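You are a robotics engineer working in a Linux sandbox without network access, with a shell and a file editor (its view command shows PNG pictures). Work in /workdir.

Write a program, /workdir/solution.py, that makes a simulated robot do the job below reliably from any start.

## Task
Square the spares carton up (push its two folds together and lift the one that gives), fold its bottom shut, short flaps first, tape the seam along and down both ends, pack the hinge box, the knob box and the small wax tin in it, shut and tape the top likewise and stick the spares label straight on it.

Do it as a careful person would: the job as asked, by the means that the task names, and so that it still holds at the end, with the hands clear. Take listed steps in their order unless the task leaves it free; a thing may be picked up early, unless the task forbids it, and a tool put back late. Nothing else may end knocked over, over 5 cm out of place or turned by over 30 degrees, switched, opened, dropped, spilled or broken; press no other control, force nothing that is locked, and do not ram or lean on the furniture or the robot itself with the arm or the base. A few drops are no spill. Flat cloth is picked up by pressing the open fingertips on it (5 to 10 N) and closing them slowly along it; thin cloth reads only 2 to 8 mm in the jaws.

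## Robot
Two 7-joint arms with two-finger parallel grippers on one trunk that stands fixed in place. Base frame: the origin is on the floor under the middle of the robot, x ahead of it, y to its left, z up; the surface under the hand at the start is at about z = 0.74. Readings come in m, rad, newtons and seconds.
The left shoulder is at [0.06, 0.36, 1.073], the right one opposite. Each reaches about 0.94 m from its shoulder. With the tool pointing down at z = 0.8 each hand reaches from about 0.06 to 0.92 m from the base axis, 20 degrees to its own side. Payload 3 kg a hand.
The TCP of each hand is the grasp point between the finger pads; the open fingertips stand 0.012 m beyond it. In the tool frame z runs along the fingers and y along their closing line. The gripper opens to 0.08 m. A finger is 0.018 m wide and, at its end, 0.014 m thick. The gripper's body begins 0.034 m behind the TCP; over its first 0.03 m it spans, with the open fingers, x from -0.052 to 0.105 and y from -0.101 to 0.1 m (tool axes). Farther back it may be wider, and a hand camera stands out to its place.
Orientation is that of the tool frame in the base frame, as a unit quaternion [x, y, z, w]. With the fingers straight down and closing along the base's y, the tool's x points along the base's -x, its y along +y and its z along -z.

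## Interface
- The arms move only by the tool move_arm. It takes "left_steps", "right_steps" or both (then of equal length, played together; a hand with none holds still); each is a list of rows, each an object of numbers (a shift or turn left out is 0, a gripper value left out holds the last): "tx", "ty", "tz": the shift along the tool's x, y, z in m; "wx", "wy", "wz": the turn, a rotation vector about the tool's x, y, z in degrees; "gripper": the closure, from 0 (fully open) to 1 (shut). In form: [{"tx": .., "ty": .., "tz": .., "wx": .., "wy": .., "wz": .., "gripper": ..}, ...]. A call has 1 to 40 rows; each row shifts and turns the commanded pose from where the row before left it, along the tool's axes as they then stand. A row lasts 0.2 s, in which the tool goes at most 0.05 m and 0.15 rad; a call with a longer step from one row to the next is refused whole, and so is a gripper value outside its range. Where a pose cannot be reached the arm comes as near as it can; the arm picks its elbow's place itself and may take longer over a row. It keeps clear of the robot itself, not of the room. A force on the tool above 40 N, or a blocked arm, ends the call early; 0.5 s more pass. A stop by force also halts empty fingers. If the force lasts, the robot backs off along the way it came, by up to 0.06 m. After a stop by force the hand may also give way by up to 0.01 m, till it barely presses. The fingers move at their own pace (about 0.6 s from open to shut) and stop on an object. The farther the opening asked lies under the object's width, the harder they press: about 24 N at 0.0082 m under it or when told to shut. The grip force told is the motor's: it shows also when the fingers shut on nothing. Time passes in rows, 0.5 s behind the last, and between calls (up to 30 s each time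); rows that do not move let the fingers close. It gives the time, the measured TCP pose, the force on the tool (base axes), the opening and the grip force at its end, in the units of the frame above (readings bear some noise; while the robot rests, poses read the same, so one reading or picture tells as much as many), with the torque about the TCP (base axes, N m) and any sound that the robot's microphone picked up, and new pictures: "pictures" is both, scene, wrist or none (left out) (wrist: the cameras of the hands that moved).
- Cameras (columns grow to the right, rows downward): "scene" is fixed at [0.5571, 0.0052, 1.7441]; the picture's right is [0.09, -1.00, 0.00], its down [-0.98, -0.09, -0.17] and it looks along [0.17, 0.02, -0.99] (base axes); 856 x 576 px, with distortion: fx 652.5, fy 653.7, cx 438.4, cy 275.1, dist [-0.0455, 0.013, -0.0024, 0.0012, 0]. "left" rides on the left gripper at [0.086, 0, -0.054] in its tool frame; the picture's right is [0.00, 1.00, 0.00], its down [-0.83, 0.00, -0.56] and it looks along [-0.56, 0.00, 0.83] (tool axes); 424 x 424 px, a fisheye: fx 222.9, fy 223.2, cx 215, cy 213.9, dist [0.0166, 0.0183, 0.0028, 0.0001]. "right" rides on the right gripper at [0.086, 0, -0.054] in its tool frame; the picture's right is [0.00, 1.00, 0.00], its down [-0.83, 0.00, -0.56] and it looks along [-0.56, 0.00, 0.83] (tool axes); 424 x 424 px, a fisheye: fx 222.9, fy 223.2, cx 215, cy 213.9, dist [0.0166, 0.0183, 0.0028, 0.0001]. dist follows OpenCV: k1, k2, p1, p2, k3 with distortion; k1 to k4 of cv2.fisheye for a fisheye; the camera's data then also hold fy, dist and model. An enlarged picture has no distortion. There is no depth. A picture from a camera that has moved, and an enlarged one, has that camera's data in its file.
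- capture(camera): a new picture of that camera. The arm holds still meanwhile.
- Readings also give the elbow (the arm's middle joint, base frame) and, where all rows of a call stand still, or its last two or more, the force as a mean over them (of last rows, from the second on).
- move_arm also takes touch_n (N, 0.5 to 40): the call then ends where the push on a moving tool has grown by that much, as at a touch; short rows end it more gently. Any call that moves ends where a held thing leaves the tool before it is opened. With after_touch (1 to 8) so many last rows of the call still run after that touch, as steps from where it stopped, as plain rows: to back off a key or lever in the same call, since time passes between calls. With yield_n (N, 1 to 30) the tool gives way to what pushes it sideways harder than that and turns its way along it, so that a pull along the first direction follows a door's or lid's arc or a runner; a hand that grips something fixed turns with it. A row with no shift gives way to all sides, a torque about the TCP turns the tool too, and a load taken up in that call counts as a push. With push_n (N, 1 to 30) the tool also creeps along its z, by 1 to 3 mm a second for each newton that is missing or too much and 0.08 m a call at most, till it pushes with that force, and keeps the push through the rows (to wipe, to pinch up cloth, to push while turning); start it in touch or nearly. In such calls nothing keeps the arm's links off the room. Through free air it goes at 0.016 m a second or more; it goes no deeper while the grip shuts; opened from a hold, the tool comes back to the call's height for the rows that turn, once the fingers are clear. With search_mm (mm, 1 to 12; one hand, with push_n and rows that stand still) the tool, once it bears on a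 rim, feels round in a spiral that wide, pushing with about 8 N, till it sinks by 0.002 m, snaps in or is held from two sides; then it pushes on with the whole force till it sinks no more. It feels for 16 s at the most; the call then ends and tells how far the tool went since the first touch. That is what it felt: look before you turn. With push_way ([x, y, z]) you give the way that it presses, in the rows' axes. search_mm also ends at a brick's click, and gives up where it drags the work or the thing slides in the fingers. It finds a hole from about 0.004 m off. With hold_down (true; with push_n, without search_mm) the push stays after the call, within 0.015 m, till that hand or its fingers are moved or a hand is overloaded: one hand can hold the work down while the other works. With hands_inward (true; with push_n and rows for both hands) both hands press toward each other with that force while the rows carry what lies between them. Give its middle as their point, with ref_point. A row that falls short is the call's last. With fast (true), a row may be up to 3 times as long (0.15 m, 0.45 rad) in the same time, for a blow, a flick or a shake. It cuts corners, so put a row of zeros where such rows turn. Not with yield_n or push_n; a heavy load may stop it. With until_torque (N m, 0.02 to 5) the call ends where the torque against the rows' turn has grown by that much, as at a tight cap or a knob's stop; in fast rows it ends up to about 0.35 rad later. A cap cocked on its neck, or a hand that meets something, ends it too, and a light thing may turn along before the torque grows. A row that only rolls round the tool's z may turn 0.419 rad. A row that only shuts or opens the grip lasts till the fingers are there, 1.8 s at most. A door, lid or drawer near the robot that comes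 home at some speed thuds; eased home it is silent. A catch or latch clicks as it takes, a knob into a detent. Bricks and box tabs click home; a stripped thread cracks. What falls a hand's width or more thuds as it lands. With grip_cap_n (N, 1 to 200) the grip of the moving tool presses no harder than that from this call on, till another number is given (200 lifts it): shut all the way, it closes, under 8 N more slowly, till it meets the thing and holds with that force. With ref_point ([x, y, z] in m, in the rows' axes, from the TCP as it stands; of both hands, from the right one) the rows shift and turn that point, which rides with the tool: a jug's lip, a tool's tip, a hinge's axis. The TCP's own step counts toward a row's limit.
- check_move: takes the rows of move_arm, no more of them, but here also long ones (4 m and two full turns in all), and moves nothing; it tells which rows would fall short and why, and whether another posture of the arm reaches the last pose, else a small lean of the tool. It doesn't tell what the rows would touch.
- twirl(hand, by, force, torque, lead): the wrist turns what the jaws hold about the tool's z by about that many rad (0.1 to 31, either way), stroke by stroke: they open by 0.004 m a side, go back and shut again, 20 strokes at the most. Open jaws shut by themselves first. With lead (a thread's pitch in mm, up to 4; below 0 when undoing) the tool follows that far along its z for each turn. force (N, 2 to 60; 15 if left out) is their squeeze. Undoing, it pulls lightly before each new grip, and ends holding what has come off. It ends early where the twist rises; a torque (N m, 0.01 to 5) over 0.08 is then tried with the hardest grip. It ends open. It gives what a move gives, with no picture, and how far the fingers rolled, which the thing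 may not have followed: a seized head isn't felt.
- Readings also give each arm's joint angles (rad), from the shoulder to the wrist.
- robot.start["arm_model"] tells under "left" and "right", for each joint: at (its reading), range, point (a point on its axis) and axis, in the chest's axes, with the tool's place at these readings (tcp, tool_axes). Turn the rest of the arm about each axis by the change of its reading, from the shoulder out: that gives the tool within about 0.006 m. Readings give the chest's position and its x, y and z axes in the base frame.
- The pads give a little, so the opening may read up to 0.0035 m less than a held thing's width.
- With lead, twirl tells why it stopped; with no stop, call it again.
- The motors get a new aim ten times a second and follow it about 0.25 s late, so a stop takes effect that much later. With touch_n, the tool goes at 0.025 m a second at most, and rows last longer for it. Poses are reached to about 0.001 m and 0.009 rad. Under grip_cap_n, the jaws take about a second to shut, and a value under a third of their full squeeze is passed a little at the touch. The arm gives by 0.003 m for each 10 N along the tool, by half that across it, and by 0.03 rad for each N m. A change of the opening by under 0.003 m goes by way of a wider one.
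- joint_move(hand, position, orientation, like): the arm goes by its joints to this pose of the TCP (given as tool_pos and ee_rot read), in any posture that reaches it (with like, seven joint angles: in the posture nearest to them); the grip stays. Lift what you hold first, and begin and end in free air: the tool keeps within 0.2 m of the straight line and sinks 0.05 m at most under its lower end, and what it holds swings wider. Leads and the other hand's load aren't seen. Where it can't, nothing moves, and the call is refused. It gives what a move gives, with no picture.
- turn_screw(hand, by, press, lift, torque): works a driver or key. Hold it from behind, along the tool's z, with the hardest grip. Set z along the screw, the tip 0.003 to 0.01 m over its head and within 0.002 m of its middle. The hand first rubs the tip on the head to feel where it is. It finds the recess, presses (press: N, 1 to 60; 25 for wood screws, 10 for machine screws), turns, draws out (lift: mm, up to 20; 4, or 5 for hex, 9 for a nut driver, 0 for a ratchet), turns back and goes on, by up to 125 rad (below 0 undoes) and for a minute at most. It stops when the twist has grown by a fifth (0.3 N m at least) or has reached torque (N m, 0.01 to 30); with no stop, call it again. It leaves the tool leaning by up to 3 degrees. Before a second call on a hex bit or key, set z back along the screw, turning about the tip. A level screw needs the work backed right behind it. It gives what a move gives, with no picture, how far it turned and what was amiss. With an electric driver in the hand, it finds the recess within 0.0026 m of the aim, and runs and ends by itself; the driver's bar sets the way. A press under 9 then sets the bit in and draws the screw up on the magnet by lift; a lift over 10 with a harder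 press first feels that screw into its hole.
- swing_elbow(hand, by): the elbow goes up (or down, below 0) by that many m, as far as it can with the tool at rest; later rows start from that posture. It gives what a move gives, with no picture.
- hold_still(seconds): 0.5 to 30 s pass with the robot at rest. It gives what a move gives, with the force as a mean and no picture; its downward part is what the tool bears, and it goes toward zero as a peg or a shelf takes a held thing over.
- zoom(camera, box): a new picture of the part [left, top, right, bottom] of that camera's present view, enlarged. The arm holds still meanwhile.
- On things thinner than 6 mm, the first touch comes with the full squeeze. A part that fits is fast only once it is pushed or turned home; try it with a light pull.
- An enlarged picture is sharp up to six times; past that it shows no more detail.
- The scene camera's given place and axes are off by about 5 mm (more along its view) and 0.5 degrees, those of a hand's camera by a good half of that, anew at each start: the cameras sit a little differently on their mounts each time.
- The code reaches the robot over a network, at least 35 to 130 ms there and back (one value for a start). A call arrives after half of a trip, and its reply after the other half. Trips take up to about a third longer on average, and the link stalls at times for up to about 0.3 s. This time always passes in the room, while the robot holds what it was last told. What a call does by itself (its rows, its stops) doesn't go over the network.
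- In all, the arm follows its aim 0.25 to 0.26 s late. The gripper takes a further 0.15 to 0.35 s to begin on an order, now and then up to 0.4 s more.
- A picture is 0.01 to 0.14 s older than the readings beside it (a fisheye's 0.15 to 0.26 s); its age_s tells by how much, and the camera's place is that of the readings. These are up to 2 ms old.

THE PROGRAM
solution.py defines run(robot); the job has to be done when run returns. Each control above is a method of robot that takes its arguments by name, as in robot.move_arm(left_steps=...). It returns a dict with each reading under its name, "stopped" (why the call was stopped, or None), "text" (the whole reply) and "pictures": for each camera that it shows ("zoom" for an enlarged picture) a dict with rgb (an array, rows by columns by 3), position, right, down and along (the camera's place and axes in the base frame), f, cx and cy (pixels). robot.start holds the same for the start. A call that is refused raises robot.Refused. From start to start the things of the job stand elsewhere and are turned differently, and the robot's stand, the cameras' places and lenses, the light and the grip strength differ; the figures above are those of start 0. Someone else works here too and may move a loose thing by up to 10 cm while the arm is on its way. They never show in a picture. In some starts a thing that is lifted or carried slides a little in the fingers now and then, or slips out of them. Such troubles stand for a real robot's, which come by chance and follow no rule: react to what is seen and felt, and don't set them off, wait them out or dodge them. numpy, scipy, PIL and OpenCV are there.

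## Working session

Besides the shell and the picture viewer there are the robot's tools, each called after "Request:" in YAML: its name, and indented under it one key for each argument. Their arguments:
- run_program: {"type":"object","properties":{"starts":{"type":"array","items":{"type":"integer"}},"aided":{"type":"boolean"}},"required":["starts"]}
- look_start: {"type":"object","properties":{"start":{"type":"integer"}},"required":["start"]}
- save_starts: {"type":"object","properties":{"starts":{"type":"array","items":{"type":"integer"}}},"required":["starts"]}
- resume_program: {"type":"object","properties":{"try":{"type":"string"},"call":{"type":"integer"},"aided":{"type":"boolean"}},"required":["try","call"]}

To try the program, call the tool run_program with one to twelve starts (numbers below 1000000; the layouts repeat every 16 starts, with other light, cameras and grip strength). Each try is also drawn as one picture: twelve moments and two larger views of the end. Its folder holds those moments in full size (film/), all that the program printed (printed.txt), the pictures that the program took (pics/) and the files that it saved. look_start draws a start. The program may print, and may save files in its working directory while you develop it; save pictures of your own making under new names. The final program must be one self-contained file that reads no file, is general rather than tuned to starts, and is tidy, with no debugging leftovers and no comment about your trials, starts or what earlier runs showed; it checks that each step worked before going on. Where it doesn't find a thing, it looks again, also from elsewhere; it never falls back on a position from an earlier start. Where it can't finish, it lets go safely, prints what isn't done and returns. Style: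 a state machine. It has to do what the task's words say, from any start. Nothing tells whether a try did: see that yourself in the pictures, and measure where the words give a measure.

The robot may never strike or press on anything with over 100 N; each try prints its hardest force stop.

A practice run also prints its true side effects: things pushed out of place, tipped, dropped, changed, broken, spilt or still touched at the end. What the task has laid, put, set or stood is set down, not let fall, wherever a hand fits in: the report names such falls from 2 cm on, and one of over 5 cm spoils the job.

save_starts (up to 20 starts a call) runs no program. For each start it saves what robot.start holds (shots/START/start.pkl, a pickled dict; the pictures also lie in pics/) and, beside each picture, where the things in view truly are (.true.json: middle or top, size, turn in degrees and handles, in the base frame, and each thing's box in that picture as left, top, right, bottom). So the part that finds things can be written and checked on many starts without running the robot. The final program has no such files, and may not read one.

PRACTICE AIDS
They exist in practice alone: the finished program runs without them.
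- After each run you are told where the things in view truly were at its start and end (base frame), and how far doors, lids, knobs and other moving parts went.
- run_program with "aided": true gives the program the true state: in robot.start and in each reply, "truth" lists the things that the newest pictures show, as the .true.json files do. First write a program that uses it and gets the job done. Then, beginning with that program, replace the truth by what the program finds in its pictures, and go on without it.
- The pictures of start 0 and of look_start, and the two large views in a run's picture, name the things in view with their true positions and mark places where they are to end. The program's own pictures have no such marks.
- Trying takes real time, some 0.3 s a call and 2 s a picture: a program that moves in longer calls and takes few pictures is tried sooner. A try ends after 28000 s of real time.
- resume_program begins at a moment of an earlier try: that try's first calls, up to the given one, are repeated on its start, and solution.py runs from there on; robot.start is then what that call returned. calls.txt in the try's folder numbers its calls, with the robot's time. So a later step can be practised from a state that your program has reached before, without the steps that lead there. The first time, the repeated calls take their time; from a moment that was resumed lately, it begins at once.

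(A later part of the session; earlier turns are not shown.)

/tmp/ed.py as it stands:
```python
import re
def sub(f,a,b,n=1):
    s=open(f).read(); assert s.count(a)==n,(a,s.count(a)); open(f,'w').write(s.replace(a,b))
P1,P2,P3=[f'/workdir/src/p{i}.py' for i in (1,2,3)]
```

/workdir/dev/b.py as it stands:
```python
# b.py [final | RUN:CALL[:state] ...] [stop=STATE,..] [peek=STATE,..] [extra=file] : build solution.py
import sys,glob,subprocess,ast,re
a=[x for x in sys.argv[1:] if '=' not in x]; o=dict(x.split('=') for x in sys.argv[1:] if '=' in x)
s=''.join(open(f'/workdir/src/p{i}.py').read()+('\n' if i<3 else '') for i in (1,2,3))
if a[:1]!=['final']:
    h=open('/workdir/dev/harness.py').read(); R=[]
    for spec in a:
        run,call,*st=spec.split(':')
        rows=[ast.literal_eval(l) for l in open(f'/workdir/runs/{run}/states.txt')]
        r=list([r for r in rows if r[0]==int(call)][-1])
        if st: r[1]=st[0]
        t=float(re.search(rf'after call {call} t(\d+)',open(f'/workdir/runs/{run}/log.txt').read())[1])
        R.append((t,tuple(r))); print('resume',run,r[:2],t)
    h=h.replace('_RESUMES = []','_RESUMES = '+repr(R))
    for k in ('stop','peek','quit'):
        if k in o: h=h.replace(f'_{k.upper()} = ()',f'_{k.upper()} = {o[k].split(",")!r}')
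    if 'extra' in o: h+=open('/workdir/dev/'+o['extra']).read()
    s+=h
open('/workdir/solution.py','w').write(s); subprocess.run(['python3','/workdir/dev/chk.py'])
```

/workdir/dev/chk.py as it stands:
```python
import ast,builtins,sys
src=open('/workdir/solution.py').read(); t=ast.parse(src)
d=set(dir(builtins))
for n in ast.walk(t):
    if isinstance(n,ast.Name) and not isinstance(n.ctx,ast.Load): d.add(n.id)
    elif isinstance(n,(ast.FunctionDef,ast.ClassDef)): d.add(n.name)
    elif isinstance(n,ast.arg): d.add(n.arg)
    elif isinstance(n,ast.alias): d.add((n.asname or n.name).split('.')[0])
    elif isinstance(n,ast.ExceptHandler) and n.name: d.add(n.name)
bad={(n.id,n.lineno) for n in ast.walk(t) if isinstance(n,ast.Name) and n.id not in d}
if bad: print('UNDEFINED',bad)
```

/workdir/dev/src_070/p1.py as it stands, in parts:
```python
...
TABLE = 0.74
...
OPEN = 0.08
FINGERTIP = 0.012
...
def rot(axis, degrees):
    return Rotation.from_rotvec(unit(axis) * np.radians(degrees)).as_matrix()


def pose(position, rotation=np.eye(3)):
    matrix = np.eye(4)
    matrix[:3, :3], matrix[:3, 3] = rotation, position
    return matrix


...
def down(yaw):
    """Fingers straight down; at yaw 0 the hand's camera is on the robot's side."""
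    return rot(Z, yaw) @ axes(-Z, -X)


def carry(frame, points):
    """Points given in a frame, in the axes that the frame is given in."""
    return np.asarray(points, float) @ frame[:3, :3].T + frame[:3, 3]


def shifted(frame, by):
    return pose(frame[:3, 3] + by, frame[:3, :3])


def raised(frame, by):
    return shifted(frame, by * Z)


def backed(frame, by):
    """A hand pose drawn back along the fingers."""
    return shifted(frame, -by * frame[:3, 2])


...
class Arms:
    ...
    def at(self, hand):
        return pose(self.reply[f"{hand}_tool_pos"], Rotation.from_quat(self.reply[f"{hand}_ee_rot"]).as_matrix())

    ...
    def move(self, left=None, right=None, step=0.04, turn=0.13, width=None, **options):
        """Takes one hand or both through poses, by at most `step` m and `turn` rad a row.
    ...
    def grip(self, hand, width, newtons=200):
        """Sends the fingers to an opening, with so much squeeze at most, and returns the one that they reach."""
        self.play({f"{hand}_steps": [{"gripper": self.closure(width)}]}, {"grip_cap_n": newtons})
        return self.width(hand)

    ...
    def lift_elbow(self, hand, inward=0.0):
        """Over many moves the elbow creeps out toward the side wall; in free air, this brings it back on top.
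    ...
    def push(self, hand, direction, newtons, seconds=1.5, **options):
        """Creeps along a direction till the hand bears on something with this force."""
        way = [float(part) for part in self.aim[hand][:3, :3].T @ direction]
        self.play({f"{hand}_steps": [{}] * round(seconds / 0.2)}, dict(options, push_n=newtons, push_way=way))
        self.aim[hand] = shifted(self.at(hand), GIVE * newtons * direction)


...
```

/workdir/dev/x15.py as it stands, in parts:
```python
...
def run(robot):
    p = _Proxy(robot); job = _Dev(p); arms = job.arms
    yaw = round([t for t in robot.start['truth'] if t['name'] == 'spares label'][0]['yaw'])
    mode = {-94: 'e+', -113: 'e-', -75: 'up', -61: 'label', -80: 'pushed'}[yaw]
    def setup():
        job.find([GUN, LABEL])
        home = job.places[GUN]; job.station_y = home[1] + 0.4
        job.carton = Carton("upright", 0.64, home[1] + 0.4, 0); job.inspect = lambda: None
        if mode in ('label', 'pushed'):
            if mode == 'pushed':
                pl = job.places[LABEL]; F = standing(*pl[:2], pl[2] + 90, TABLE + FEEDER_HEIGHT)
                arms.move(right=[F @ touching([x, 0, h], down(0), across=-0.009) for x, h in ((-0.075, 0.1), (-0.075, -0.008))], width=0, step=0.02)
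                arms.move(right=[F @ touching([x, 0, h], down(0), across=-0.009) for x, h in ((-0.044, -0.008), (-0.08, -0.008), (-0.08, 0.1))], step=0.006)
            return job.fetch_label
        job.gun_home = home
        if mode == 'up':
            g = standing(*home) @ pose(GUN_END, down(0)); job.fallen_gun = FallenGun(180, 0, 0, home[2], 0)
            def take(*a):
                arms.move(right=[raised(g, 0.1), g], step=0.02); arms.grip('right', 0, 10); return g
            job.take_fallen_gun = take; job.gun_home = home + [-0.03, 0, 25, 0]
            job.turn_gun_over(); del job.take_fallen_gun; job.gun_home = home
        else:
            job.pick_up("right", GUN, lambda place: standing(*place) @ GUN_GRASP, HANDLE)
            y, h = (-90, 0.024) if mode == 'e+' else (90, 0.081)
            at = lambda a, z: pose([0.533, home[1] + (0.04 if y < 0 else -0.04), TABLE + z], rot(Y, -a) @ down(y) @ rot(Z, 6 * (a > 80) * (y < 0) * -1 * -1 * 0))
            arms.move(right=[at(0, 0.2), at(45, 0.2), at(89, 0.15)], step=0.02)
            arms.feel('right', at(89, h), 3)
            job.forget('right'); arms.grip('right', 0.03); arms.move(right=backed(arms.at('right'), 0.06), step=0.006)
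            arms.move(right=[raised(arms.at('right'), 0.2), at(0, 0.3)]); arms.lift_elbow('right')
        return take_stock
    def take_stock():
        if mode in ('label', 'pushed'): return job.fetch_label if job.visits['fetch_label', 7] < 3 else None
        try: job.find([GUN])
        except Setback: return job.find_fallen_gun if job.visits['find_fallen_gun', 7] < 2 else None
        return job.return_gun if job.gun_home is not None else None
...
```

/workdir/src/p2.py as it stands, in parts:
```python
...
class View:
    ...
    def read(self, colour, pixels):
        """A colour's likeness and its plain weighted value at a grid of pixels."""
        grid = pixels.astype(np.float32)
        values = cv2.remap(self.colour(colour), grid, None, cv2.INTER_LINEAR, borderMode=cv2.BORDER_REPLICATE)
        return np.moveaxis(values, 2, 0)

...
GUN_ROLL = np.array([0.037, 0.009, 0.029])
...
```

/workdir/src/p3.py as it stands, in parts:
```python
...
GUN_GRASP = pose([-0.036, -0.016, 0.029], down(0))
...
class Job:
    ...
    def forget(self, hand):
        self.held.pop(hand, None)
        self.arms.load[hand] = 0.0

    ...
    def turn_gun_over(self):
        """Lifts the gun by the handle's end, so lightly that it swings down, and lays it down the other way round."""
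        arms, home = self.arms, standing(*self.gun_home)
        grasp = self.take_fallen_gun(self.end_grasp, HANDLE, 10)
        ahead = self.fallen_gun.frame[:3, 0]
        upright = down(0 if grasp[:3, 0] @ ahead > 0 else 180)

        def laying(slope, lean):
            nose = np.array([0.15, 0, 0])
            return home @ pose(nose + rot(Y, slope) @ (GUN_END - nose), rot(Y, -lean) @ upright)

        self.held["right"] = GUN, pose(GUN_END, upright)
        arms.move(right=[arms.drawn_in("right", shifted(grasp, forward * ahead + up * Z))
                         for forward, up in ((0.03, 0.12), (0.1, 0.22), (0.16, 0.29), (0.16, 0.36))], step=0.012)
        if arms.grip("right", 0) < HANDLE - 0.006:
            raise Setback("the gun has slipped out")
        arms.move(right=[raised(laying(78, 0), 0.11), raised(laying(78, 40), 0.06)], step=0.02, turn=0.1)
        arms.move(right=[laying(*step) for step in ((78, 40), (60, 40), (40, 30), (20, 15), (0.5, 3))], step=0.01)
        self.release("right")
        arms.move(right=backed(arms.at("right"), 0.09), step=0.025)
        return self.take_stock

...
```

Request:
run_program:
  starts: [337,341,342,343,336]
  aided: true

```text
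start 337: the program ran to its end; ended at 78 s after 32 calls; force stops 0; side effects: none; picture: runs/071_start337/film.png
truly, at the start (base frame, m): spares carton middle [0.695, -0.113, 0.742], turned -73.0 degrees; hinge box middle [0.743, 0.159, 0.755], turned 119.0 degrees; spares carton inside top [0.653, -0.126, 0.823], turned -73.0 degrees; knob box middle [0.575, 0.068, 0.758], turned 6.0 degrees; small wax tin middle [0.898, 0.132, 0.757], turned -172.0 degrees; spares label middle [0.885, -0.467, 0.815], turned -94.0 degrees; spares carton back bottom flap middle [0.656, -0.293, 0.751], turned to 0.0 degrees (shut 90.0, open 0.0); spares carton right bottom flap middle [0.669, -0.32, 0.745], turned to -0.0 degrees (shut 90.0, open 0.0); red tape gun middle [0.666, -0.535, 0.769], turned 65.0 degrees; spares carton back wall middle [0.743, -0.265, 0.751], turned to 178.0 degrees (shut 90.0, open 0.0); spares carton front bottom flap middle [0.608, -0.14, 0.742], turned to 0.0 degrees (shut 90.0, open 0.0); spares carton right wall middle [0.752, -0.294, 0.745], turned to 2.0 degrees (shut 90.0, open 0.0); spares carton left bottom flap middle [0.603, -0.11, 0.748], turned to 0.0 degrees (shut 90.0, open 0.0); spares carton left wall middle [0.686, -0.084, 0.748], turned to 2.0 degrees (shut 90.0, open 0.0); spares carton back top flap middle [0.831, -0.238, 0.751], turned to 0.0 degrees (shut 90.0, open 0.0); spares carton right top flap middle [0.836, -0.268, 0.745], turned to -0.0 degrees (shut 90.0, open 0.0)
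truly, at the end (base frame, m): spares carton middle [0.699, -0.111, 0.742], turned -71.0 degrees; hinge box middle [0.743, 0.159, 0.755], turned 119.0 degrees; spares carton inside top [0.657, -0.126, 0.823], turned -71.0 degrees; knob box middle [0.575, 0.068, 0.758], turned 6.0 degrees; small wax tin middle [0.898, 0.132, 0.757], turned -172.0 degrees; spares label middle [0.885, -0.467, 0.815], turned -94.0 degrees; spares carton back bottom flap middle [0.665, -0.292, 0.751], turned to -0.3 degrees (shut 90.0, open 0.0); spares carton right bottom flap middle [0.679, -0.319, 0.745], turned to 0.1 degrees (shut 90.0, open 0.0); spares carton back wall middle [0.751, -0.262, 0.751], turned to 178.0 degrees (shut 90.0, open 0.0); spares carton front bottom flap middle [0.613, -0.141, 0.742], turned to 0.2 degrees (shut 90.0, open 0.0); spares carton left bottom flap middle [0.607, -0.111, 0.748], turned to 0.1 degrees (shut 90.0, open 0.0); spares carton right wall middle [0.761, -0.291, 0.745], turned to 2.0 degrees (shut 90.0, open 0.0); spares carton left wall middle [0.689, -0.083, 0.748], turned to 2.0 degrees (shut 90.0, open 0.0); spares carton back top flap middle [0.838, -0.232, 0.751], turned to 0.1 degrees (shut 90.0, open 0.0); red tape gun middle [0.668, -0.536, 0.769], turned 66.0 degrees; spares carton right top flap middle [0.844, -0.262, 0.745], turned to 0.2 degrees (shut 90.0, open 0.0)
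truly, parts that move: spares carton back bottom flap turns from 90 (shut) to 0 (open) degrees: 0 at the start, -0.3 to 0.8 on the way, -0.3 at the end; spares carton right bottom flap turns from 90 (shut) to 0 (open) degrees: -0 at the start, -0.4 to 0.1 on the way, 0.1 at the end; spares carton back wall turns from 90 (shut) to 0 (open) degrees: 178 at the start, 178 to 178 on the way, 178 at the end; spares carton front bottom flap turns from 90 (shut) to 0 (open) degrees: 0 at the start, 0 to 0.2 on the way, 0.2 at the end; spares carton right wall turns from 90 (shut) to 0 (open) degrees: 2 at the start, 2 to 2 on the way, 2 at the end; spares carton left bottom flap turns from 90 (shut) to 0 (open) degrees: 0 at the start, 0 to 0.1 on the way, 0.1 at the end; spares carton left wall turns from 90 (shut) to 0 (open) degrees: 2 at the start, 2 to 2 on the way, 2 at the end; spares carton back top flap turns from 90 (shut) to 0 (open) degrees: 0 at the start, 0 to 0.1 on the way, 0.1 at the end
Not done: square the carton up, fold the bottom shut, tape the bottom, pack the carton, fold the top shut, tape the top, stick the label on.

start 341: the program ran to its end; ended at 27 s after 14 calls; force stops 0; side effects: none; picture: runs/071_start341/film.png
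truly, at the start (base frame, m): spares carton middle [0.691, 0.095, 0.742], turned -83.0 degrees; hinge box middle [0.897, 0.145, 0.755], turned -113.0 degrees; spares carton inside top [0.647, 0.089, 0.823], turned -83.0 degrees; knob box middle [0.699, 0.306, 0.758], turned 179.0 degrees; small wax tin middle [0.914, 0.37, 0.757], turned 154.0 degrees; spares label middle [0.84, -0.263, 0.815], turned -113.0 degrees; spares carton back bottom flap middle [0.62, -0.076, 0.751], turned to 0.0 degrees (shut 90.0, open 0.0); red tape gun middle [0.65, -0.374, 0.769], turned 78.0 degrees; spares carton back wall middle [0.711, -0.064, 0.751], turned to 178.0 degrees (shut 90.0, open 0.0); spares carton left bottom flap middle [0.601, 0.113, 0.748], turned to 0.0 degrees (shut 90.0, open 0.0); spares carton left wall middle [0.687, 0.124, 0.748], turned to 2.0 degrees (shut 90.0, open 0.0); spares carton front bottom flap middle [0.6, 0.083, 0.742], turned to 0.0 degrees (shut 90.0, open 0.0); spares carton back top flap middle [0.802, -0.053, 0.751], turned to 0.0 degrees (shut 90.0, open 0.0); label feeder middle [0.864, -0.273, 0.777], turned -113.0 degrees; spares carton left top flap middle [0.774, 0.135, 0.748], turned to 0.0 degrees (shut 90.0, open 0.0); spares carton front top flap middle [0.782, 0.106, 0.742], turned to 0.0 degrees (shut 90.0, open 0.0)
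truly, at the end (base frame, m): hinge box middle [0.897, 0.145, 0.755], turned -113.0 degrees; spares carton inside top [0.647, 0.089, 0.823], turned -83.0 degrees; knob box middle [0.699, 0.306, 0.758], turned 179.0 degrees; small wax tin middle [0.914, 0.37, 0.757], turned 154.0 degrees; spares label middle [0.84, -0.263, 0.815], turned -113.0 degrees; red tape gun middle [0.658, -0.387, 0.769], turned 79.0 degrees; spares carton left bottom flap middle [0.601, 0.113, 0.748], turned to 0.0 degrees (shut 90.0, open 0.0); spares carton left wall middle [0.687, 0.124, 0.748], turned to 2.0 degrees (shut 90.0, open 0.0); spares carton back bottom flap middle [0.62, -0.076, 0.751], turned to 0.0 degrees (shut 90.0, open 0.0); spares carton front bottom flap middle [0.6, 0.083, 0.742], turned to 0.0 degrees (shut 90.0, open 0.0); spares carton left top flap middle [0.774, 0.135, 0.748], turned to 0.0 degrees (shut 90.0, open 0.0); label feeder middle [0.864, -0.273, 0.777], turned -113.0 degrees; spares carton back wall middle [0.711, -0.064, 0.751], turned to 178.0 degrees (shut 90.0, open 0.0); spares carton front top flap middle [0.782, 0.106, 0.742], turned to 0.0 degrees (shut 90.0, open 0.0)
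truly, parts that move: spares carton back bottom flap turns from 90 (shut) to 0 (open) degrees: 0 at the start, 0 to 0 on the way, 0 at the end; spares carton back wall turns from 90 (shut) to 0 (open) degrees: 178 at the start, 178 to 178 on the way, 178 at the end; spares carton left bottom flap turns from 90 (shut) to 0 (open) degrees: 0 at the start, 0 to 0 on the way, 0 at the end; spares carton left wall turns from 90 (shut) to 0 (open) degrees: 2 at the start, 2 to 2 on the way, 2 at the end; spares carton front bottom flap turns from 90 (shut) to 0 (open) degrees: 0 at the start, 0 to 0 on the way, 0 at the end; spares carton back top flap turns from 90 (shut) to 0 (open) degrees: 0 at the start, 0 to 0 on the way, 0 at the end; spares carton left top flap turns from 90 (shut) to 0 (open) degrees: 0 at the start, 0 to 0 on the way, 0 at the end; spares carton front top flap turns from 90 (shut) to 0 (open) degrees: 0 at the start, 0 to 0 on the way, 0 at the end
setup: the arm stopped in row 7 (right hand): the held thing left the tool; the commanded pose is now the measured one
Not done: square the carton up, fold the bottom shut, tape the bottom, pack the carton, fold the top shut, tape the top, stick the label on.

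start 342: the program ran to its end; ended at 127 s after 43 calls; force stops 0; side effects: none; picture: runs/071_start342/film.png
truly, at the start (base frame, m): hinge box middle [0.748, 0.357, 0.755], turned 94.0 degrees; spares carton inside top [0.681, 0.062, 0.823], turned -103.0 degrees; knob box middle [0.737, 0.23, 0.758], turned -12.0 degrees; small wax tin middle [0.896, 0.216, 0.757], turned 48.0 degrees; spares label middle [0.913, -0.335, 0.815], turned -75.0 degrees; spares carton back bottom flap middle [0.598, -0.083, 0.751], turned to 0.0 degrees (shut 90.0, open 0.0); spares carton right bottom flap middle [0.595, -0.113, 0.745], turned to -0.0 degrees (shut 90.0, open 0.0); spares carton back wall middle [0.687, -0.104, 0.751], turned to 178.0 degrees (shut 90.0, open 0.0); spares carton right wall middle [0.68, -0.133, 0.745], turned to 2.0 degrees (shut 90.0, open 0.0); spares carton front bottom flap middle [0.636, 0.073, 0.742], turned to 0.0 degrees (shut 90.0, open 0.0); spares carton right top flap middle [0.765, -0.154, 0.745], turned to -0.0 degrees (shut 90.0, open 0.0); spares carton back top flap middle [0.776, -0.125, 0.751], turned to 0.0 degrees (shut 90.0, open 0.0); spares carton left bottom flap middle [0.646, 0.101, 0.748], turned to 0.0 degrees (shut 90.0, open 0.0); spares carton left wall middle [0.731, 0.081, 0.748], turned to 2.0 degrees (shut 90.0, open 0.0); red tape gun middle [0.748, -0.384, 0.769], turned 82.0 degrees
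truly, at the end (base frame, m): hinge box middle [0.748, 0.357, 0.755], turned 94.0 degrees; spares carton inside top [0.681, 0.062, 0.823], turned -103.0 degrees; knob box middle [0.737, 0.23, 0.758], turned -12.0 degrees; small wax tin middle [0.896, 0.216, 0.757], turned 48.0 degrees; spares label middle [0.913, -0.335, 0.815], turned -75.0 degrees; red tape gun middle [0.753, -0.379, 0.769], turned 83.0 degrees; spares carton right wall middle [0.68, -0.133, 0.745], turned to 2.0 degrees (shut 90.0, open 0.0); spares carton right bottom flap middle [0.595, -0.113, 0.745], turned to -0.0 degrees (shut 90.0, open 0.0); spares carton left bottom flap middle [0.646, 0.101, 0.748], turned to 0.0 degrees (shut 90.0, open 0.0); spares carton back wall middle [0.687, -0.104, 0.751], turned to 178.0 degrees (shut 90.0, open 0.0); spares carton back bottom flap middle [0.598, -0.083, 0.751], turned to 0.0 degrees (shut 90.0, open 0.0); spares carton right top flap middle [0.765, -0.154, 0.745], turned to -0.0 degrees (shut 90.0, open 0.0); spares carton front bottom flap middle [0.636, 0.073, 0.742], turned to 0.0 degrees (shut 90.0, open 0.0); spares carton back top flap middle [0.776, -0.125, 0.751], turned to 0.0 degrees (shut 90.0, open 0.0); spares carton left wall middle [0.731, 0.081, 0.748], turned to 2.0 degrees (shut 90.0, open 0.0)
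truly, parts that move: spares carton back bottom flap turns from 90 (shut) to 0 (open) degrees: 0 at the start, 0 to 0 on the way, 0 at the end; spares carton right bottom flap turns from 90 (shut) to 0 (open) degrees: -0 at the start, -0 to -0 on the way, -0 at the end; spares carton back wall turns from 90 (shut) to 0 (open) degrees: 178 at the start, 178 to 178 on the way, 178 at the end; spares carton right wall turns from 90 (shut) to 0 (open) degrees: 2 at the start, 2 to 2 on the way, 2 at the end; spares carton front bottom flap turns from 90 (shut) to 0 (open) degrees: 0 at the start, 0 to 0 on the way, 0 at the end; spares carton right top flap turns from 90 (shut) to 0 (open) degrees: -0 at the start, -0 to -0 on the way, -0 at the end; spares carton back top flap turns from 90 (shut) to 0 (open) degrees: 0 at the start, 0 to 0 on the way, 0 at the end; spares carton left bottom flap turns from 90 (shut) to 0 (open) degrees: 0 at the start, 0 to 0 on the way, 0 at the end
Not done: square the carton up, fold the bottom shut, tape the bottom, pack the carton, fold the top shut, tape the top, stick the label on.

start 343: the program ran to its end; ended at 28 s after 14 calls; force stops 0; side effects: sp label is still touched; picture: runs/071_start343/film.png
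truly, at the start (base frame, m): spares carton middle [0.674, 0.093, 0.742], turned -84.0 degrees; hinge box middle [0.602, 0.423, 0.755], turned -70.0 degrees; spares carton inside top [0.629, 0.088, 0.823], turned -84.0 degrees; knob box middle [0.7, 0.307, 0.758], turned -149.0 degrees; small wax tin middle [0.777, 0.436, 0.757], turned -105.0 degrees; spares label middle [0.825, -0.278, 0.815], turned -61.0 degrees; red tape gun middle [0.612, -0.344, 0.769], turned 82.0 degrees; spares carton back wall middle [0.692, -0.066, 0.751], turned to 178.0 degrees (shut 90.0, open 0.0); spares carton back bottom flap middle [0.601, -0.076, 0.751], turned to 0.0 degrees (shut 90.0, open 0.0); label feeder middle [0.847, -0.265, 0.777], turned -61.0 degrees; spares carton back top flap middle [0.782, -0.056, 0.751], turned to 0.0 degrees (shut 90.0, open 0.0); spares carton left bottom flap middle [0.583, 0.113, 0.748], turned to 0.0 degrees (shut 90.0, open 0.0); spares carton front bottom flap middle [0.583, 0.083, 0.742], turned to 0.0 degrees (shut 90.0, open 0.0)
truly, at the end (base frame, m): hinge box middle [0.602, 0.423, 0.755], turned -70.0 degrees; spares carton inside top [0.629, 0.088, 0.823], turned -84.0 degrees; knob box middle [0.7, 0.307, 0.758], turned -149.0 degrees; small wax tin middle [0.777, 0.436, 0.757], turned -105.0 degrees; spares label middle [0.763, -0.313, 0.935], turned -61.0 degrees; label feeder middle [0.847, -0.265, 0.777], turned -61.0 degrees; red tape gun middle [0.612, -0.344, 0.769], turned 82.0 degrees; spares carton right wall middle [0.695, -0.096, 0.745], turned to 2.0 degrees (shut 90.0, open 0.0); spares carton right bottom flap middle [0.608, -0.106, 0.745], turned to -0.0 degrees (shut 90.0, open 0.0); spares carton back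 wall middle [0.692, -0.066, 0.751], turned to 178.0 degrees (shut 90.0, open 0.0); spares carton back top flap middle [0.782, -0.056, 0.751], turned to 0.0 degrees (shut 90.0, open 0.0); spares carton back bottom flap middle [0.601, -0.076, 0.751], turned to 0.0 degrees (shut 90.0, open 0.0); spares carton left bottom flap middle [0.583, 0.113, 0.748], turned to 0.0 degrees (shut 90.0, open 0.0)
truly, parts that move: spares carton back wall turns from 90 (shut) to 0 (open) degrees: 178 at the start, 178 to 178 on the way, 178 at the end; spares carton back bottom flap turns from 90 (shut) to 0 (open) degrees: 0 at the start, 0 to 0 on the way, 0 at the end; spares carton back top flap turns from 90 (shut) to 0 (open) degrees: 0 at the start, 0 to 0 on the way, 0 at the end; spares carton left bottom flap turns from 90 (shut) to 0 (open) degrees: 0 at the start, 0 to 0 on the way, 0 at the end; spares carton front bottom flap turns from 90 (shut) to 0 (open) degrees: 0 at the start, 0 to 0 on the way, 0 at the end; spares carton left wall turns from 90 (shut) to 0 (open) degrees: 2 at the start, 2 to 2 on the way, 2 at the end; spares carton left top flap turns from 90 (shut) to 0 (open) degrees: 0 at the start, 0 to 0 on the way, 0 at the end; spares carton front top flap turns from 90 (shut) to 0 (open) degrees: 0 at the start, 0 to 0 on the way, 0 at the end
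Not done: square the carton up, fold the bottom shut, tape the bottom, pack the carton, fold the top shut, tape the top, stick the label on.

start 336: the program ran to its end; ended at 38 s after 16 calls; force stops 0; side effects: sp label is still touched; picture: runs/071_start336/film.png
truly, at the start (base frame, m): hinge box middle [0.613, 0.335, 0.755], turned 121.0 degrees; spares carton inside top [0.677, 0.153, 0.823], turned -107.0 degrees; knob box middle [0.754, 0.341, 0.758], turned 162.0 degrees; small wax tin middle [0.837, -0.102, 0.757], turned 72.0 degrees; spares label middle [0.828, -0.288, 0.815], turned -80.0 degrees; red tape gun middle [0.639, -0.333, 0.769], turned 92.0 degrees; spares carton right bottom flap middle [0.582, -0.016, 0.745], turned to -0.0 degrees (shut 90.0, open 0.0); spares carton back bottom flap middle [0.586, 0.014, 0.751], turned to 0.0 degrees (shut 90.0, open 0.0); spares carton right wall middle [0.665, -0.042, 0.745], turned to 2.0 degrees (shut 90.0, open 0.0); spares carton left bottom flap middle [0.645, 0.195, 0.748], turned to 0.0 degrees (shut 90.0, open 0.0); spares carton back wall middle [0.674, -0.013, 0.751], turned to 178.0 degrees (shut 90.0, open 0.0); spares carton front bottom flap middle [0.632, 0.167, 0.742], turned to 0.0 degrees (shut 90.0, open 0.0); spares carton right top flap middle [0.749, -0.066, 0.745], turned to -0.0 degrees (shut 90.0, open 0.0); spares carton back top flap middle [0.761, -0.039, 0.751], turned to 0.0 degrees (shut 90.0, open 0.0); spares carton left wall middle [0.728, 0.169, 0.748], turned to 2.0 degrees (shut 90.0, open 0.0); label feeder middle [0.854, -0.284, 0.777], turned -80.0 degrees
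truly, at the end (base frame, m): hinge box middle [0.613, 0.335, 0.755], turned 121.0 degrees; spares carton inside top [0.677, 0.153, 0.823], turned -107.0 degrees; knob box middle [0.754, 0.341, 0.758], turned 162.0 degrees; small wax tin middle [0.837, -0.102, 0.757], turned 72.0 degrees; spares label middle [0.761, -0.301, 0.928], turned -79.0 degrees; red tape gun middle [0.639, -0.333, 0.769], turned 92.0 degrees; label feeder middle [0.855, -0.284, 0.777], turned -80.0 degrees; spares carton right top flap middle [0.749, -0.066, 0.745], turned to -0.0 degrees (shut 90.0, open 0.0); spares carton back top flap middle [0.761, -0.039, 0.751], turned to 0.0 degrees (shut 90.0, open 0.0); spares carton right wall middle [0.665, -0.042, 0.745], turned to 2.0 degrees (shut 90.0, open 0.0); spares carton back wall middle [0.674, -0.013, 0.751], turned to 178.0 degrees (shut 90.0, open 0.0); spares carton right bottom flap middle [0.582, -0.016, 0.745], turned to -0.0 degrees (shut 90.0, open 0.0); spares carton left bottom flap middle [0.645, 0.195, 0.748], turned to 0.0 degrees (shut 90.0, open 0.0); spares carton back bottom flap middle [0.586, 0.014, 0.751], turned to 0.0 degrees (shut 90.0, open 0.0); spares carton front bottom flap middle [0.632, 0.167, 0.742], turned to 0.0 degrees (shut 90.0, open 0.0)
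truly, parts that move: spares carton right bottom flap turns from 90 (shut) to 0 (open) degrees: -0 at the start, -0 to -0 on the way, -0 at the end; spares carton back bottom flap turns from 90 (shut) to 0 (open) degrees: 0 at the start, 0 to 0 on the way, 0 at the end; spares carton right wall turns from 90 (shut) to 0 (open) degrees: 2 at the start, 2 to 2 on the way, 2 at the end; spares carton left bottom flap turns from 90 (shut) to 0 (open) degrees: 0 at the start, 0 to 0 on the way, 0 at the end; spares carton back wall turns from 90 (shut) to 0 (open) degrees: 178 at the start, 178 to 178 on the way, 178 at the end; spares carton front bottom flap turns from 90 (shut) to 0 (open) degrees: 0 at the start, 0 to 0 on the way, 0 at the end; spares carton right top flap turns from 90 (shut) to 0 (open) degrees: -0 at the start, -0 to -0 on the way, -0 at the end; spares carton back top flap turns from 90 (shut) to 0 (open) degrees: 0 at the start, 0 to 0 on the way, 0 at the end
Not done: square the carton up, fold the bottom shut, tape the bottom, pack the carton, fold the top shut, tape the top, stick the label on.
```

```bash
cd /workdir; for s in 337 342; do echo == $s; grep -v "fit red\|fit white" runs/071_start$s/log.txt | sed 's/in\[[^]]*\] y[-0-9]*//; s/ lw2//; s/abel\[.*//' | awk '/fit card/{if(c++>1)next} !/fit card/{c=0} {print}' | cut -c1-150 | sed -n '8,200p' | uniq; done; for s in 343 336; do echo == $s; grep -v "fit red" runs/071_start$s/log.txt | sed 's/T .* abel/abel/' | cut -c1-130 | tail -22 | grep "abel\[\|fit"; done
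```

```text
== 337
  5 t10 pick_up:973<setup:2033<logged:1966 R[ 0.665 -0.571  0.819] f[ 0.7 -0.4 -0.5] w44.1
  6 t13 pick_up:974<setup:2033<logged:1966 R[ 0.665 -0.572  0.768] f[ 0.4 -0.3 -0.2] w44.1
  7 t14 grip:239<pick_up:976<setup:2033 R[ 0.665 -0.572  0.768] f[-0.8  0.4  0.9] w22.0 g38
  8 t16 pick_up:981<setup:2033<logged:1966 R[ 0.665 -0.573  0.828] f[-0.9 -0.8 -5. ] w22.0
  9 t24 setup:2036<logged:1966 R[ 0.532 -0.495  0.889] f[-0.2  0.2 -3.9] w22.0
  10 t29 feel:264<setup:2037<logged:1966 R[ 0.533 -0.494  0.782] f[-0.6  0.2 -2.1] w22.0 TOUCH 4 (
  11 t30 feel:264<setup:2037<logged:1966 R[ 0.533 -0.495  0.781] f[ 0.1  0.1 -1.2] w22.0 TOUCH 1 (
  12 t32 grip:239<setup:2038<logged:1966 R[ 0.533 -0.495  0.78 ] f[ 0.3  0.4 -2.4] w30.3
  13 t34 setup:2038<logged:1966 R[ 0.474 -0.495  0.78 ] f[-0.2  1.  -1.9] w30.3
  14 t39 setup:2039<logged:1966 R[ 0.534 -0.501  1.04 ] f[-0.4  0.   0.1] w29.7 HEARD thud
  15 t40 lift_elbow:256<setup:2039<logged:1966 JM [-0.3 -0.1 -0.   2.3  0.1  1.   1.2] -> [-0.4 -0.1  0.1  2.3  0.   1.   1.2]
STATE take_stock after call 15 t40 upright
  16 t44 views:864<_views:2001<table_views:872 L[0.61  0.26  1.128] f[-0.1 -0.6 -0.4] w80.0 R[ 0.61  -0.259  1.127] f[ 0.4 -0.4 -0.1] w29.7
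  17 t45 rest:244<views:865<_views:2001 L[0.609 0.26  1.128] f[ 0.6  0.  -0.8] w80.0 R[ 0.61  -0.259  1.127] f[ 0.  -0.5  0.2] w29.7
    T   gun[ 0.6   -0.364  0.769] y139 t0 
STATE return_gun after call 17 t45 upright
  18 t48 stand_by:1113<return_gun:1570<logged:1966 L[0.55  0.194 1.099] f[-0.6 -0.7  0.1] w80.0 R[ 0.549 -0.466  1.101] f[0.4 1.  0.8] w29.7
  19 t52 views:864<_views:2001<close_in:902 R[ 0.64  -0.373  0.904] f[-0.5  0.1  0.6] w79.8
  20 t53 rest:244<views:865<_views:2001 R[ 0.64  -0.373  0.904] f[0.1 0.3 0.8] w79.8
    T   gun[ 0.6   -0.364  0.769] y139 t0 
  21 t54 pick_up:973<return_gun:1571<logged:1966 R[ 0.636 -0.373  0.833] f[ 0.  -0.6  0.1] w43.7
  22 t57 pick_up:974<return_gun:1571<logged:1966 R[ 0.635 -0.372  0.783] f[-0.4  0.1 -0.4] w43.7
  23 t59 grip:239<pick_up:976<return_gun:1571 R[ 0.635 -0.372  0.783] f[-0.2  0.5  0. ] w21.9 g38
  24 t61 pick_up:981<return_gun:1571<logged:1966 R[ 0.636 -0.372  0.843] f[-0.2 -0.1 -3.8] w21.9
  25 t63 return_gun:1573<logged:1966 R[ 0.636 -0.374  0.902] f[-0.4 -0.8 -3.8] w21.9
  26 t67 set_down:998<return_gun:1574<logged:1966 R[ 0.67  -0.573  0.808] f[-0.9 -1.  -5. ] w21.9
  27 t69 feel:264<set_down:999<return_gun:1574 R[ 0.671 -0.574  0.783] f[ 0.  -0.1 -4.1] w21.9 TOUCH 3 (
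  28 t70 feel:264<set_down:999<return_gun:1574 R[ 0.671 -0.574  0.783] f[ 0.1 -0.1 -2.7] w21.9 g38 TOUCH 1 (
  29 t71 grip:239<release:992<set_down:1000 R[ 0.671 -0.572  0.783] f[-0.4 -1.   0.1] w38.0
  30 t73 set_down:1002<return_gun:1574<logged:1966 R[ 0.67  -0.572  0.874] f[ 0.2 -0.5  0.6] w38.0
STATE take_stock after call 30 t73 upright
  31 t77 views:864<_views:2001<table_views:872 L[0.61  0.259 1.128] f[ 0.7 -0.3  0.1] w80.0 R[ 0.61  -0.261  1.129] f[ 0.1 -0.2  0.6] w38.0
  32 t78 rest:244<views:865<_views:2001 L[0.61  0.259 1.128] f[ 0.5  0.1 -0.7] w80.0 R[ 0.609 -0.261  1.128] f[ 0.  -0.1  0.2] w38.0
    T   gun[ 0.668 -0.536  0.769] y66 t0 
== 342
  6 t24 grip:239<turn_gun_over:1507<setup:2031 R[ 0.769 -0.357  1.13 ] f[-1.2  0.3 -4.1] w21.8 g45
  7 t32 turn_gun_over:1509<setup:2031<logged:1966 R[ 0.699 -0.266  1.08 ] f[-0.2 -0.6 -2.9] w21.8
  8 t40 turn_gun_over:1510<setup:2031<logged:1966 R[ 0.77 -0.49  0.82] f[-0.5  0.4  0.6] w21.8
  9 t42 turn_gun_over:1510<setup:2031<logged:1966 R[ 0.775 -0.501  0.774] f[0.3 0.3 0. ] w21.8
  10 t44 grip:239<release:992<turn_gun_over:1511 R[ 0.775 -0.502  0.774] f[-0.5  0.  -0.1] w37.9
  11 t45 turn_gun_over:1512<setup:2031<logged:1966 R[ 0.774 -0.507  0.864] f[0.4 0.3 0.1] w37.9
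STATE take_stock after call 11 t45 upright
  12 t49 views:864<_views:2001<table_views:872 L[0.61  0.259 1.127] f[-0.4 -0.7 -1.3] w80.1 R[ 0.612 -0.26   1.129] f[ 1.2 -0.6  0. ] w37.9
  13 t50 rest:244<views:865<_views:2001 L[0.61  0.259 1.127] f[0.4 0.1 0.7] w80.1 R[ 0.612 -0.26   1.129] f[-0.1  0.  -1. ] w37.9
    T   gun[ 0.749 -0.369  0.767] y108 t176 
  14 t52 views:864<_views:2001<table_views:872 L[0.679 0.373 1.128] f[-0.9  0.1 -0.6] w80.1 R[ 0.679 -0.373  1.127] f[ 0.7 -0.3  0.4] w37.9
  15 t53 rest:244<views:865<_views:2001 L[0.679 0.373 1.127] f[-1.1  0.3 -0.4] w80.1 R[ 0.68  -0.373  1.127] f[ 0.  -0.2 -0.4] w37.9
    T   gun[ 0.749 -0.369  0.767] y108 t176 
  16 t56 views:864<_views:2001<table_views:872 L[0.671 0.132 1.126] f[ 0.4  0.9 -0.1] w80.1 R[ 0.671 -0.13   1.13 ] f[ 0.1  0.5 -0.1] w37.9
  17 t57 rest:244<views:865<_views:2001 L[0.671 0.132 1.126] f[ 0.8  0.  -1.1] w80.1 R[ 0.671 -0.132  1.13 ] f[ 0.1 -0.2 -0.6] w37.9
    T  
STATE find_fallen_gun after call 17 t57 upright
  18 t60 stand_by:1113<find_fallen_gun:1443<logged:1966 L[0.548 0.343 1.099] f[-0.2  0.  -0.2] w80.1 R[ 0.55  -0.316  1.098] f[-0.3  0.6  0.3] w37.9
  19 t61 lift_elbow:256<stand_by:1117<find_fallen_gun:1443 JM [ 0.1 -0.2 -0.   2.2 -0.1  1.1 -0.7] -> [ 0.2 -0.2 -0.1  2.2 -0.   1.1 -0.8]
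  20 t63 views:864<_views:2001<find_fallen_gun:1446 R[ 0.492 -0.316  1.101] f[-0.1  0.6  0.5] w79.8
  21 t64 rest:244<views:865<_views:2001 R[ 0.492 -0.316  1.101] f[-0.1 -0.4  0.4] w79.8
    T   gun[ 0.749 -0.369  0.767] y108 t176 
  22 t67 views:864<_views:2001<find_fallen_gun:1446 R[ 0.696 -0.525  1.101] f[-0.3 -0.2  0.3] w79.8
  23 t68 rest:244<views:865<_views:2001 R[ 0.695 -0.524  1.101] f[ 0.  -0.2 -0.8] w79.8
    T   gun[ 0.749 -0.369  0.767] y108 t176 
  24 t70 views:864<_views:2001<find_fallen_gun:1446 R[ 0.682 -0.36   1.102] f[1.5 0.5 0.3] w79.8
  25 t72 rest:244<views:865<_views:2001 R[ 0.682 -0.361  1.102] f[0.  0.3 0.9] w79.8
    T   gun[ 0.749 -0.369  0.767] y108 t176 
    fit card [  0.748  -0.331 105.681   0.003] score 0.47 from [  0.739  -0.338 100.   ]
    fit card [  0.748  -0.331 105.532   0.005] score 0.46 from [  0.748  -0.331 105.681]
STATE turn_gun_over after call 25 t72 upright
  26 t78 views:864<_views:2001<take_fallen_gun:1484 R[ 0.769 -0.511  0.987] f[-0.5  0.3 -0.3] w79.8
    T   gun[ 0.749 -0.369  0.767] y108 t176 
  27 t78 rest:244<views:865<_views:2001 R[ 0.769 -0.511  0.987] f[ 0.7 -0.4 -0.5] w79.8
    T   gun[ 0.749 -0.369  0.767] y108 t176 
    fit card [  0.747  -0.331 107.542   0.004] score 0.71 from [  0.748  -0.331 105.532]
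  28 t80 views:864<_views:2001<take_fallen_gun:1484 R[ 0.777 -0.504  0.888] f[ 0.   0.3 -0.4] w79.8
    T   gun[ 0.749 -0.369  0.767] y108 t176 
  29 t81 rest:244<views:865<_views:2001 R[ 0.777 -0.503  0.889] f[-1.2  0.  -0.1] w79.8
    T   gun[ 0.749 -0.369  0.767] y108 t176 
    fit card [  0.746  -0.331 108.042  -0.001] score 0.83 from [  0.747  -0.331 107.542]
  30 t83 take_fallen_gun:1487<turn_gun_over:1496<logged:1966 R[ 0.773 -0.498  0.815] f[ 0.4  0.3 -0.6] w54.1
    T   gun[ 0.749 -0.369  0.767] y108 t176 
  31 t85 take_fallen_gun:1488<turn_gun_over:1496<logged:1966 R[ 0.773 -0.496  0.769] f[-0.3 -0.4  0.2] w54.1
    T   gun[ 0.749 -0.369  0.767] y108 t176 
  32 t88 grip:239<take_fallen_gun:1488<turn_gun_over:1496 R[ 0.773 -0.495  0.769] f[-0.6  0.9  0.1] w22.1 g13
    T   gun[ 0.75  -0.369  0.767] y108 t176 
  33 t96 turn_gun_over:1505<logged:1966 R[ 0.725 -0.343  1.128] f[ 0.3  0.4 -4.5] w22.1
    T   gun[ 0.736 -0.323  0.996] y108 t102 
  34 t98 grip:239<turn_gun_over:1507<logged:1966 R[ 0.725 -0.343  1.128] f[ 1.  -0.5 -3.5] w21.8 g44
    T   gun[ 0.737 -0.323  0.997] y108 t102 
  35 t105 turn_gun_over:1509<logged:1966 R[ 0.78  -0.267  1.078] f[ 0.1 -0.2 -4.8] w21.8
    T   gun[ 0.773 -0.185  0.972] y83 t59 
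  36 t114 turn_gun_over:1510<logged:1966 R[ 0.752 -0.503  0.82 ] f[ 0.5 -0.8  0.6] w21.8
    T   gun[ 0.752 -0.365  0.801] y83 t13 
  37 t116 turn_gun_over:1510<logged:1966 R[ 0.75  -0.514  0.774] f[ 0.  -0.8  0.7] w21.8
    T   gun[ 0.75  -0.375  0.778] y83 t4 
  38 t118 grip:239<release:992<turn_gun_over:1511 R[ 0.75  -0.514  0.773] f[-0.7 -0.5  0.7] w38.1
    T   gun[ 0.753 -0.379  0.769] y83 t0 
  39 t119 turn_gun_over:1512<logged:1966 R[ 0.75  -0.518  0.863] f[-0.1  0.1 -0.1] w38.1
    T   gun[ 0.753 -0.379  0.769] y83 t0 
STATE take_stock after call 39 t119 upright
  40 t124 views:864<_views:2001<table_views:872 L[0.61  0.262 1.129] f[-0.2 -0.2  0.3] w80.1 R[ 0.606 -0.261  1.123] f[-0.1  0.   0.3] w38.1
  41 t125 rest:244<views:865<_views:2001 L[0.61  0.262 1.129] f[-0.4 -0.3  0. ] w80.1 R[ 0.606 -0.261  1.123] f[-0.1  0.2  0.1] w38.1
    T   gun[ 0.753 -0.379  0.769] y83 t0 
STATE return_gun after call 41 t125 upright
STATE take_stock after call 41 t125 upright
  42 t126 views:864<_views:2001<table_views:872 L[0.609 0.259 1.128] f[ 0.7  0.9 -0.5] w80.1 R[ 0.61  -0.26   1.129] f[-0.3 -1.  -0.9] w38.1
  43 t126 rest:244<views:865<_views:2001 L[0.609 0.259 1.129] f[ 0.8 -0.6  0.1] w80.1 R[ 0.61  -0.26   1.129] f[-0.3 -0.9 -0.3] w38.1
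    T   gun[ 0.753 -0.379  0.769] y83 t0 
== 343
    abel[ 0.825 -0.278  0.815] y-61 t0
    fit white [  0.823  -0.273 -60.836   0.74 ] score 1.00 from [  0.829  -0.278 -61.009]
    abel[ 0.825 -0.278  0.815] y-61 t0
    abel[ 0.829 -0.275  0.828] y-61 t0
    abel[ 0.829 -0.275  0.829] y-61 t0
    abel[ 0.829 -0.275  0.829] y-61 t0
    abel[ 0.829 -0.275  0.829] y-61 t0
    abel[ 0.812 -0.284  0.848] y-61 t62
    abel[ 0.806 -0.289  0.85 ] y-61 t38
    abel[ 0.763 -0.313  0.935] y-61 t66
    abel[ 0.763 -0.313  0.935] y-61 t67
== 336
    abel[ 0.829 -0.288  0.815] y-80 t0
    fit white [  0.827  -0.291 -79.967   0.74 ] score 1.00 from [  0.826  -0.286 -80.33 ]
    abel[ 0.829 -0.288  0.815] y-80 t0
    abel[ 0.833 -0.287  0.828] y-80 t0
    abel[ 0.833 -0.287  0.828] y-80 t0
    abel[ 0.833 -0.287  0.828] y-80 t0
    abel[ 0.833 -0.287  0.827] y-80 t0
    abel[ 0.816 -0.291  0.848] y-80 t58
    abel[ 0.806 -0.291  0.848] y-80 t34
    abel[ 0.76  -0.301  0.928] y-80 t67
    abel[ 0.761 -0.301  0.928] y-79 t66
```

View /workdir/runs/071_start342/film.png

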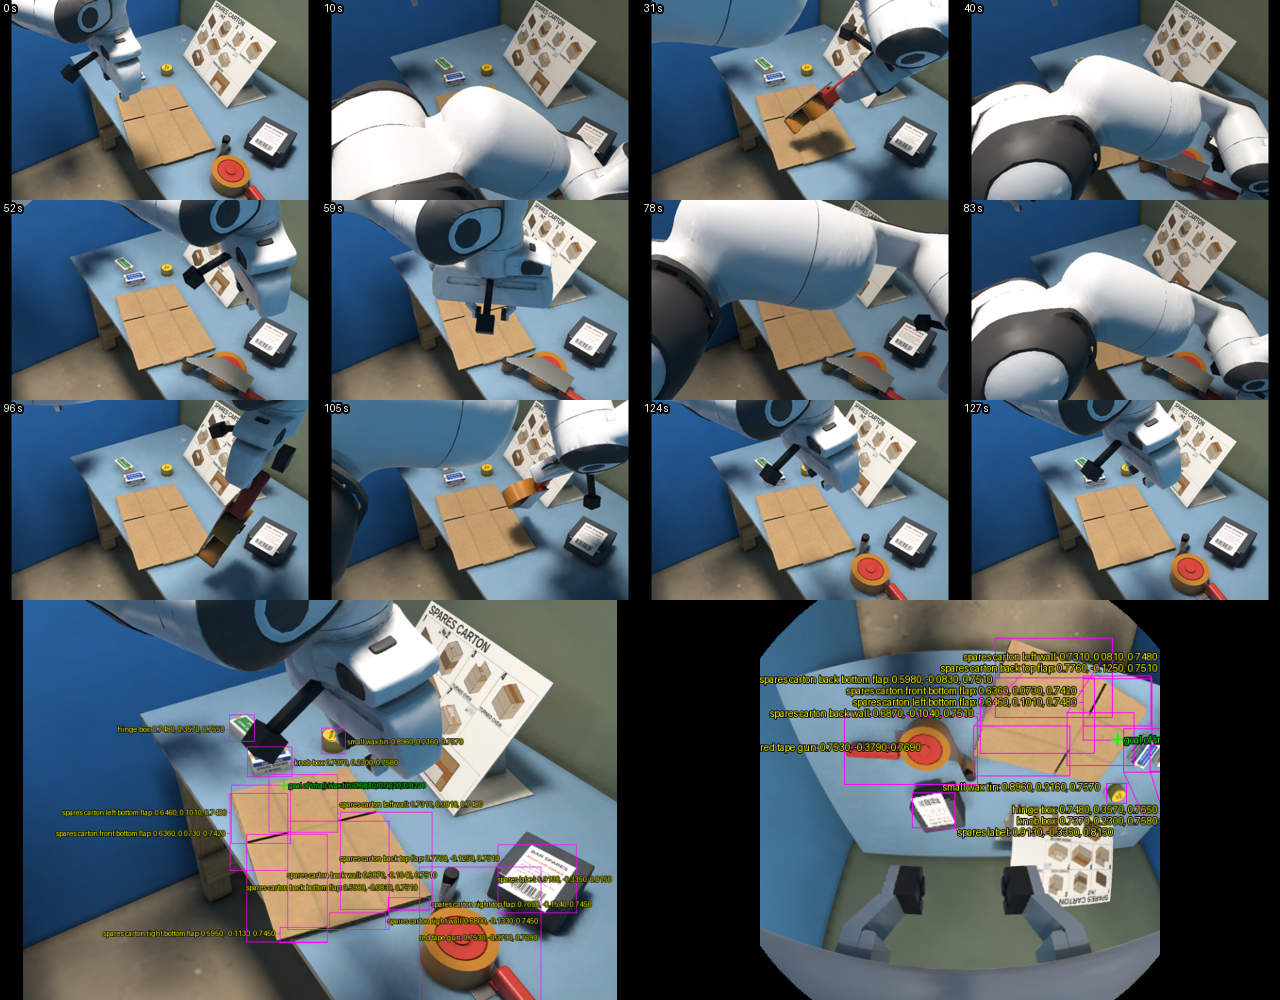

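```bash
cd /workdir && cat > /tmp/e3.py <<'E'
exec(open('/tmp/ed.py').read())
sub(P3,'raised(laying(78, 0), 0.11), raised(laying(78, 40), 0.06)','raised(laying(64, 0), 0.13), raised(laying(64, 40), 0.07)')
sub(P3,'((78, 40), (60, 40), (40, 30), (20, 15), (0.5, 3))','((62, 40), (40, 30), (20, 15), (0, 3))')
X='/workdir/dev/x15.py'
sub(X,"{-94: 'e+', -113: 'e-',","{-95: 'e+', -99: 'e-',")
sub(X,"y, h = (-90, 0.024) if mode == 'e+' else (90, 0.081)","y, h = (-90, 0.047) if mode == 'e+' else (90, 0.081)")
sub(X,"(0.04 if y < 0 else -0.04)","(0.17 if y < 0 else -0.04)")
sub(X,"""            job.forget('right'); arms.grip('right', 0.03); arms.move(right=backed(arms.at('right'), 0.06), step=0.006)
            arms.move(right=[raised(arms.at('right'), 0.2), at(0, 0.3)]); arms.lift_elbow('right')
""","""            if y < 0:
                L = pose(carry(arms.at('right') @ np.linalg.inv(GUN_GRASP), GUN_ROLL) + 0.034 * Z, down(-90))
                arms.move(left=[raised(L, 0.1), L], step=0.03); arms.grip('left', 0)
            job.forget('right'); arms.grip('right', 0.04 if y < 0 else 0.08); arms.move(right=backed(arms.at('right'), 0.06), step=0.01)
            if y < 0:
                arms.move(left=[raised(L, 0.02), shifted(L, [0.08, 0.03, 0.02]), pose([L[0, 3] + 0.08, L[1, 3] + 0.03, TABLE + 0.089], down(-90) @ rot(Y, -7))], step=0.01)
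                arms.grip('left', OPEN); arms.move(left=[raised(arms.at('left'), 0.08), pose([0.55, 0.3, 1.1], down(-50))])
            arms.move(right=[raised(arms.at('right'), 0.2), at(0, 0.3)]); arms.lift_elbow('right')
""")
sub(X,"""for x, h in ((-0.075, 0.1), (-0.075, -0.008))], width=0, step=0.02)""","""for x, h in ((0, 0.1), (0, 0.004))], width=0, step=0.02)
                arms.push('right', -Z, 2); h0 = arms.at('right')[2, 3] - F[2, 3] - FINGERTIP - 0.001; job.visits['fetch_label', 7] = 1""")
sub(X,"((-0.044, -0.008), (-0.08, -0.008), (-0.08, 0.1))], step=0.006)","((0.016, h0), (0.016, h0 + 0.003), (0.016, 0.04))], step=0.003)")
sub(X,"job.visits['fetch_label', 7] < 3","job.visits['fetch_label', 7] < 4")
E
python3 /tmp/e3.py; python3 dev/b.py extra=x15.py
```

```text
(no output)
```

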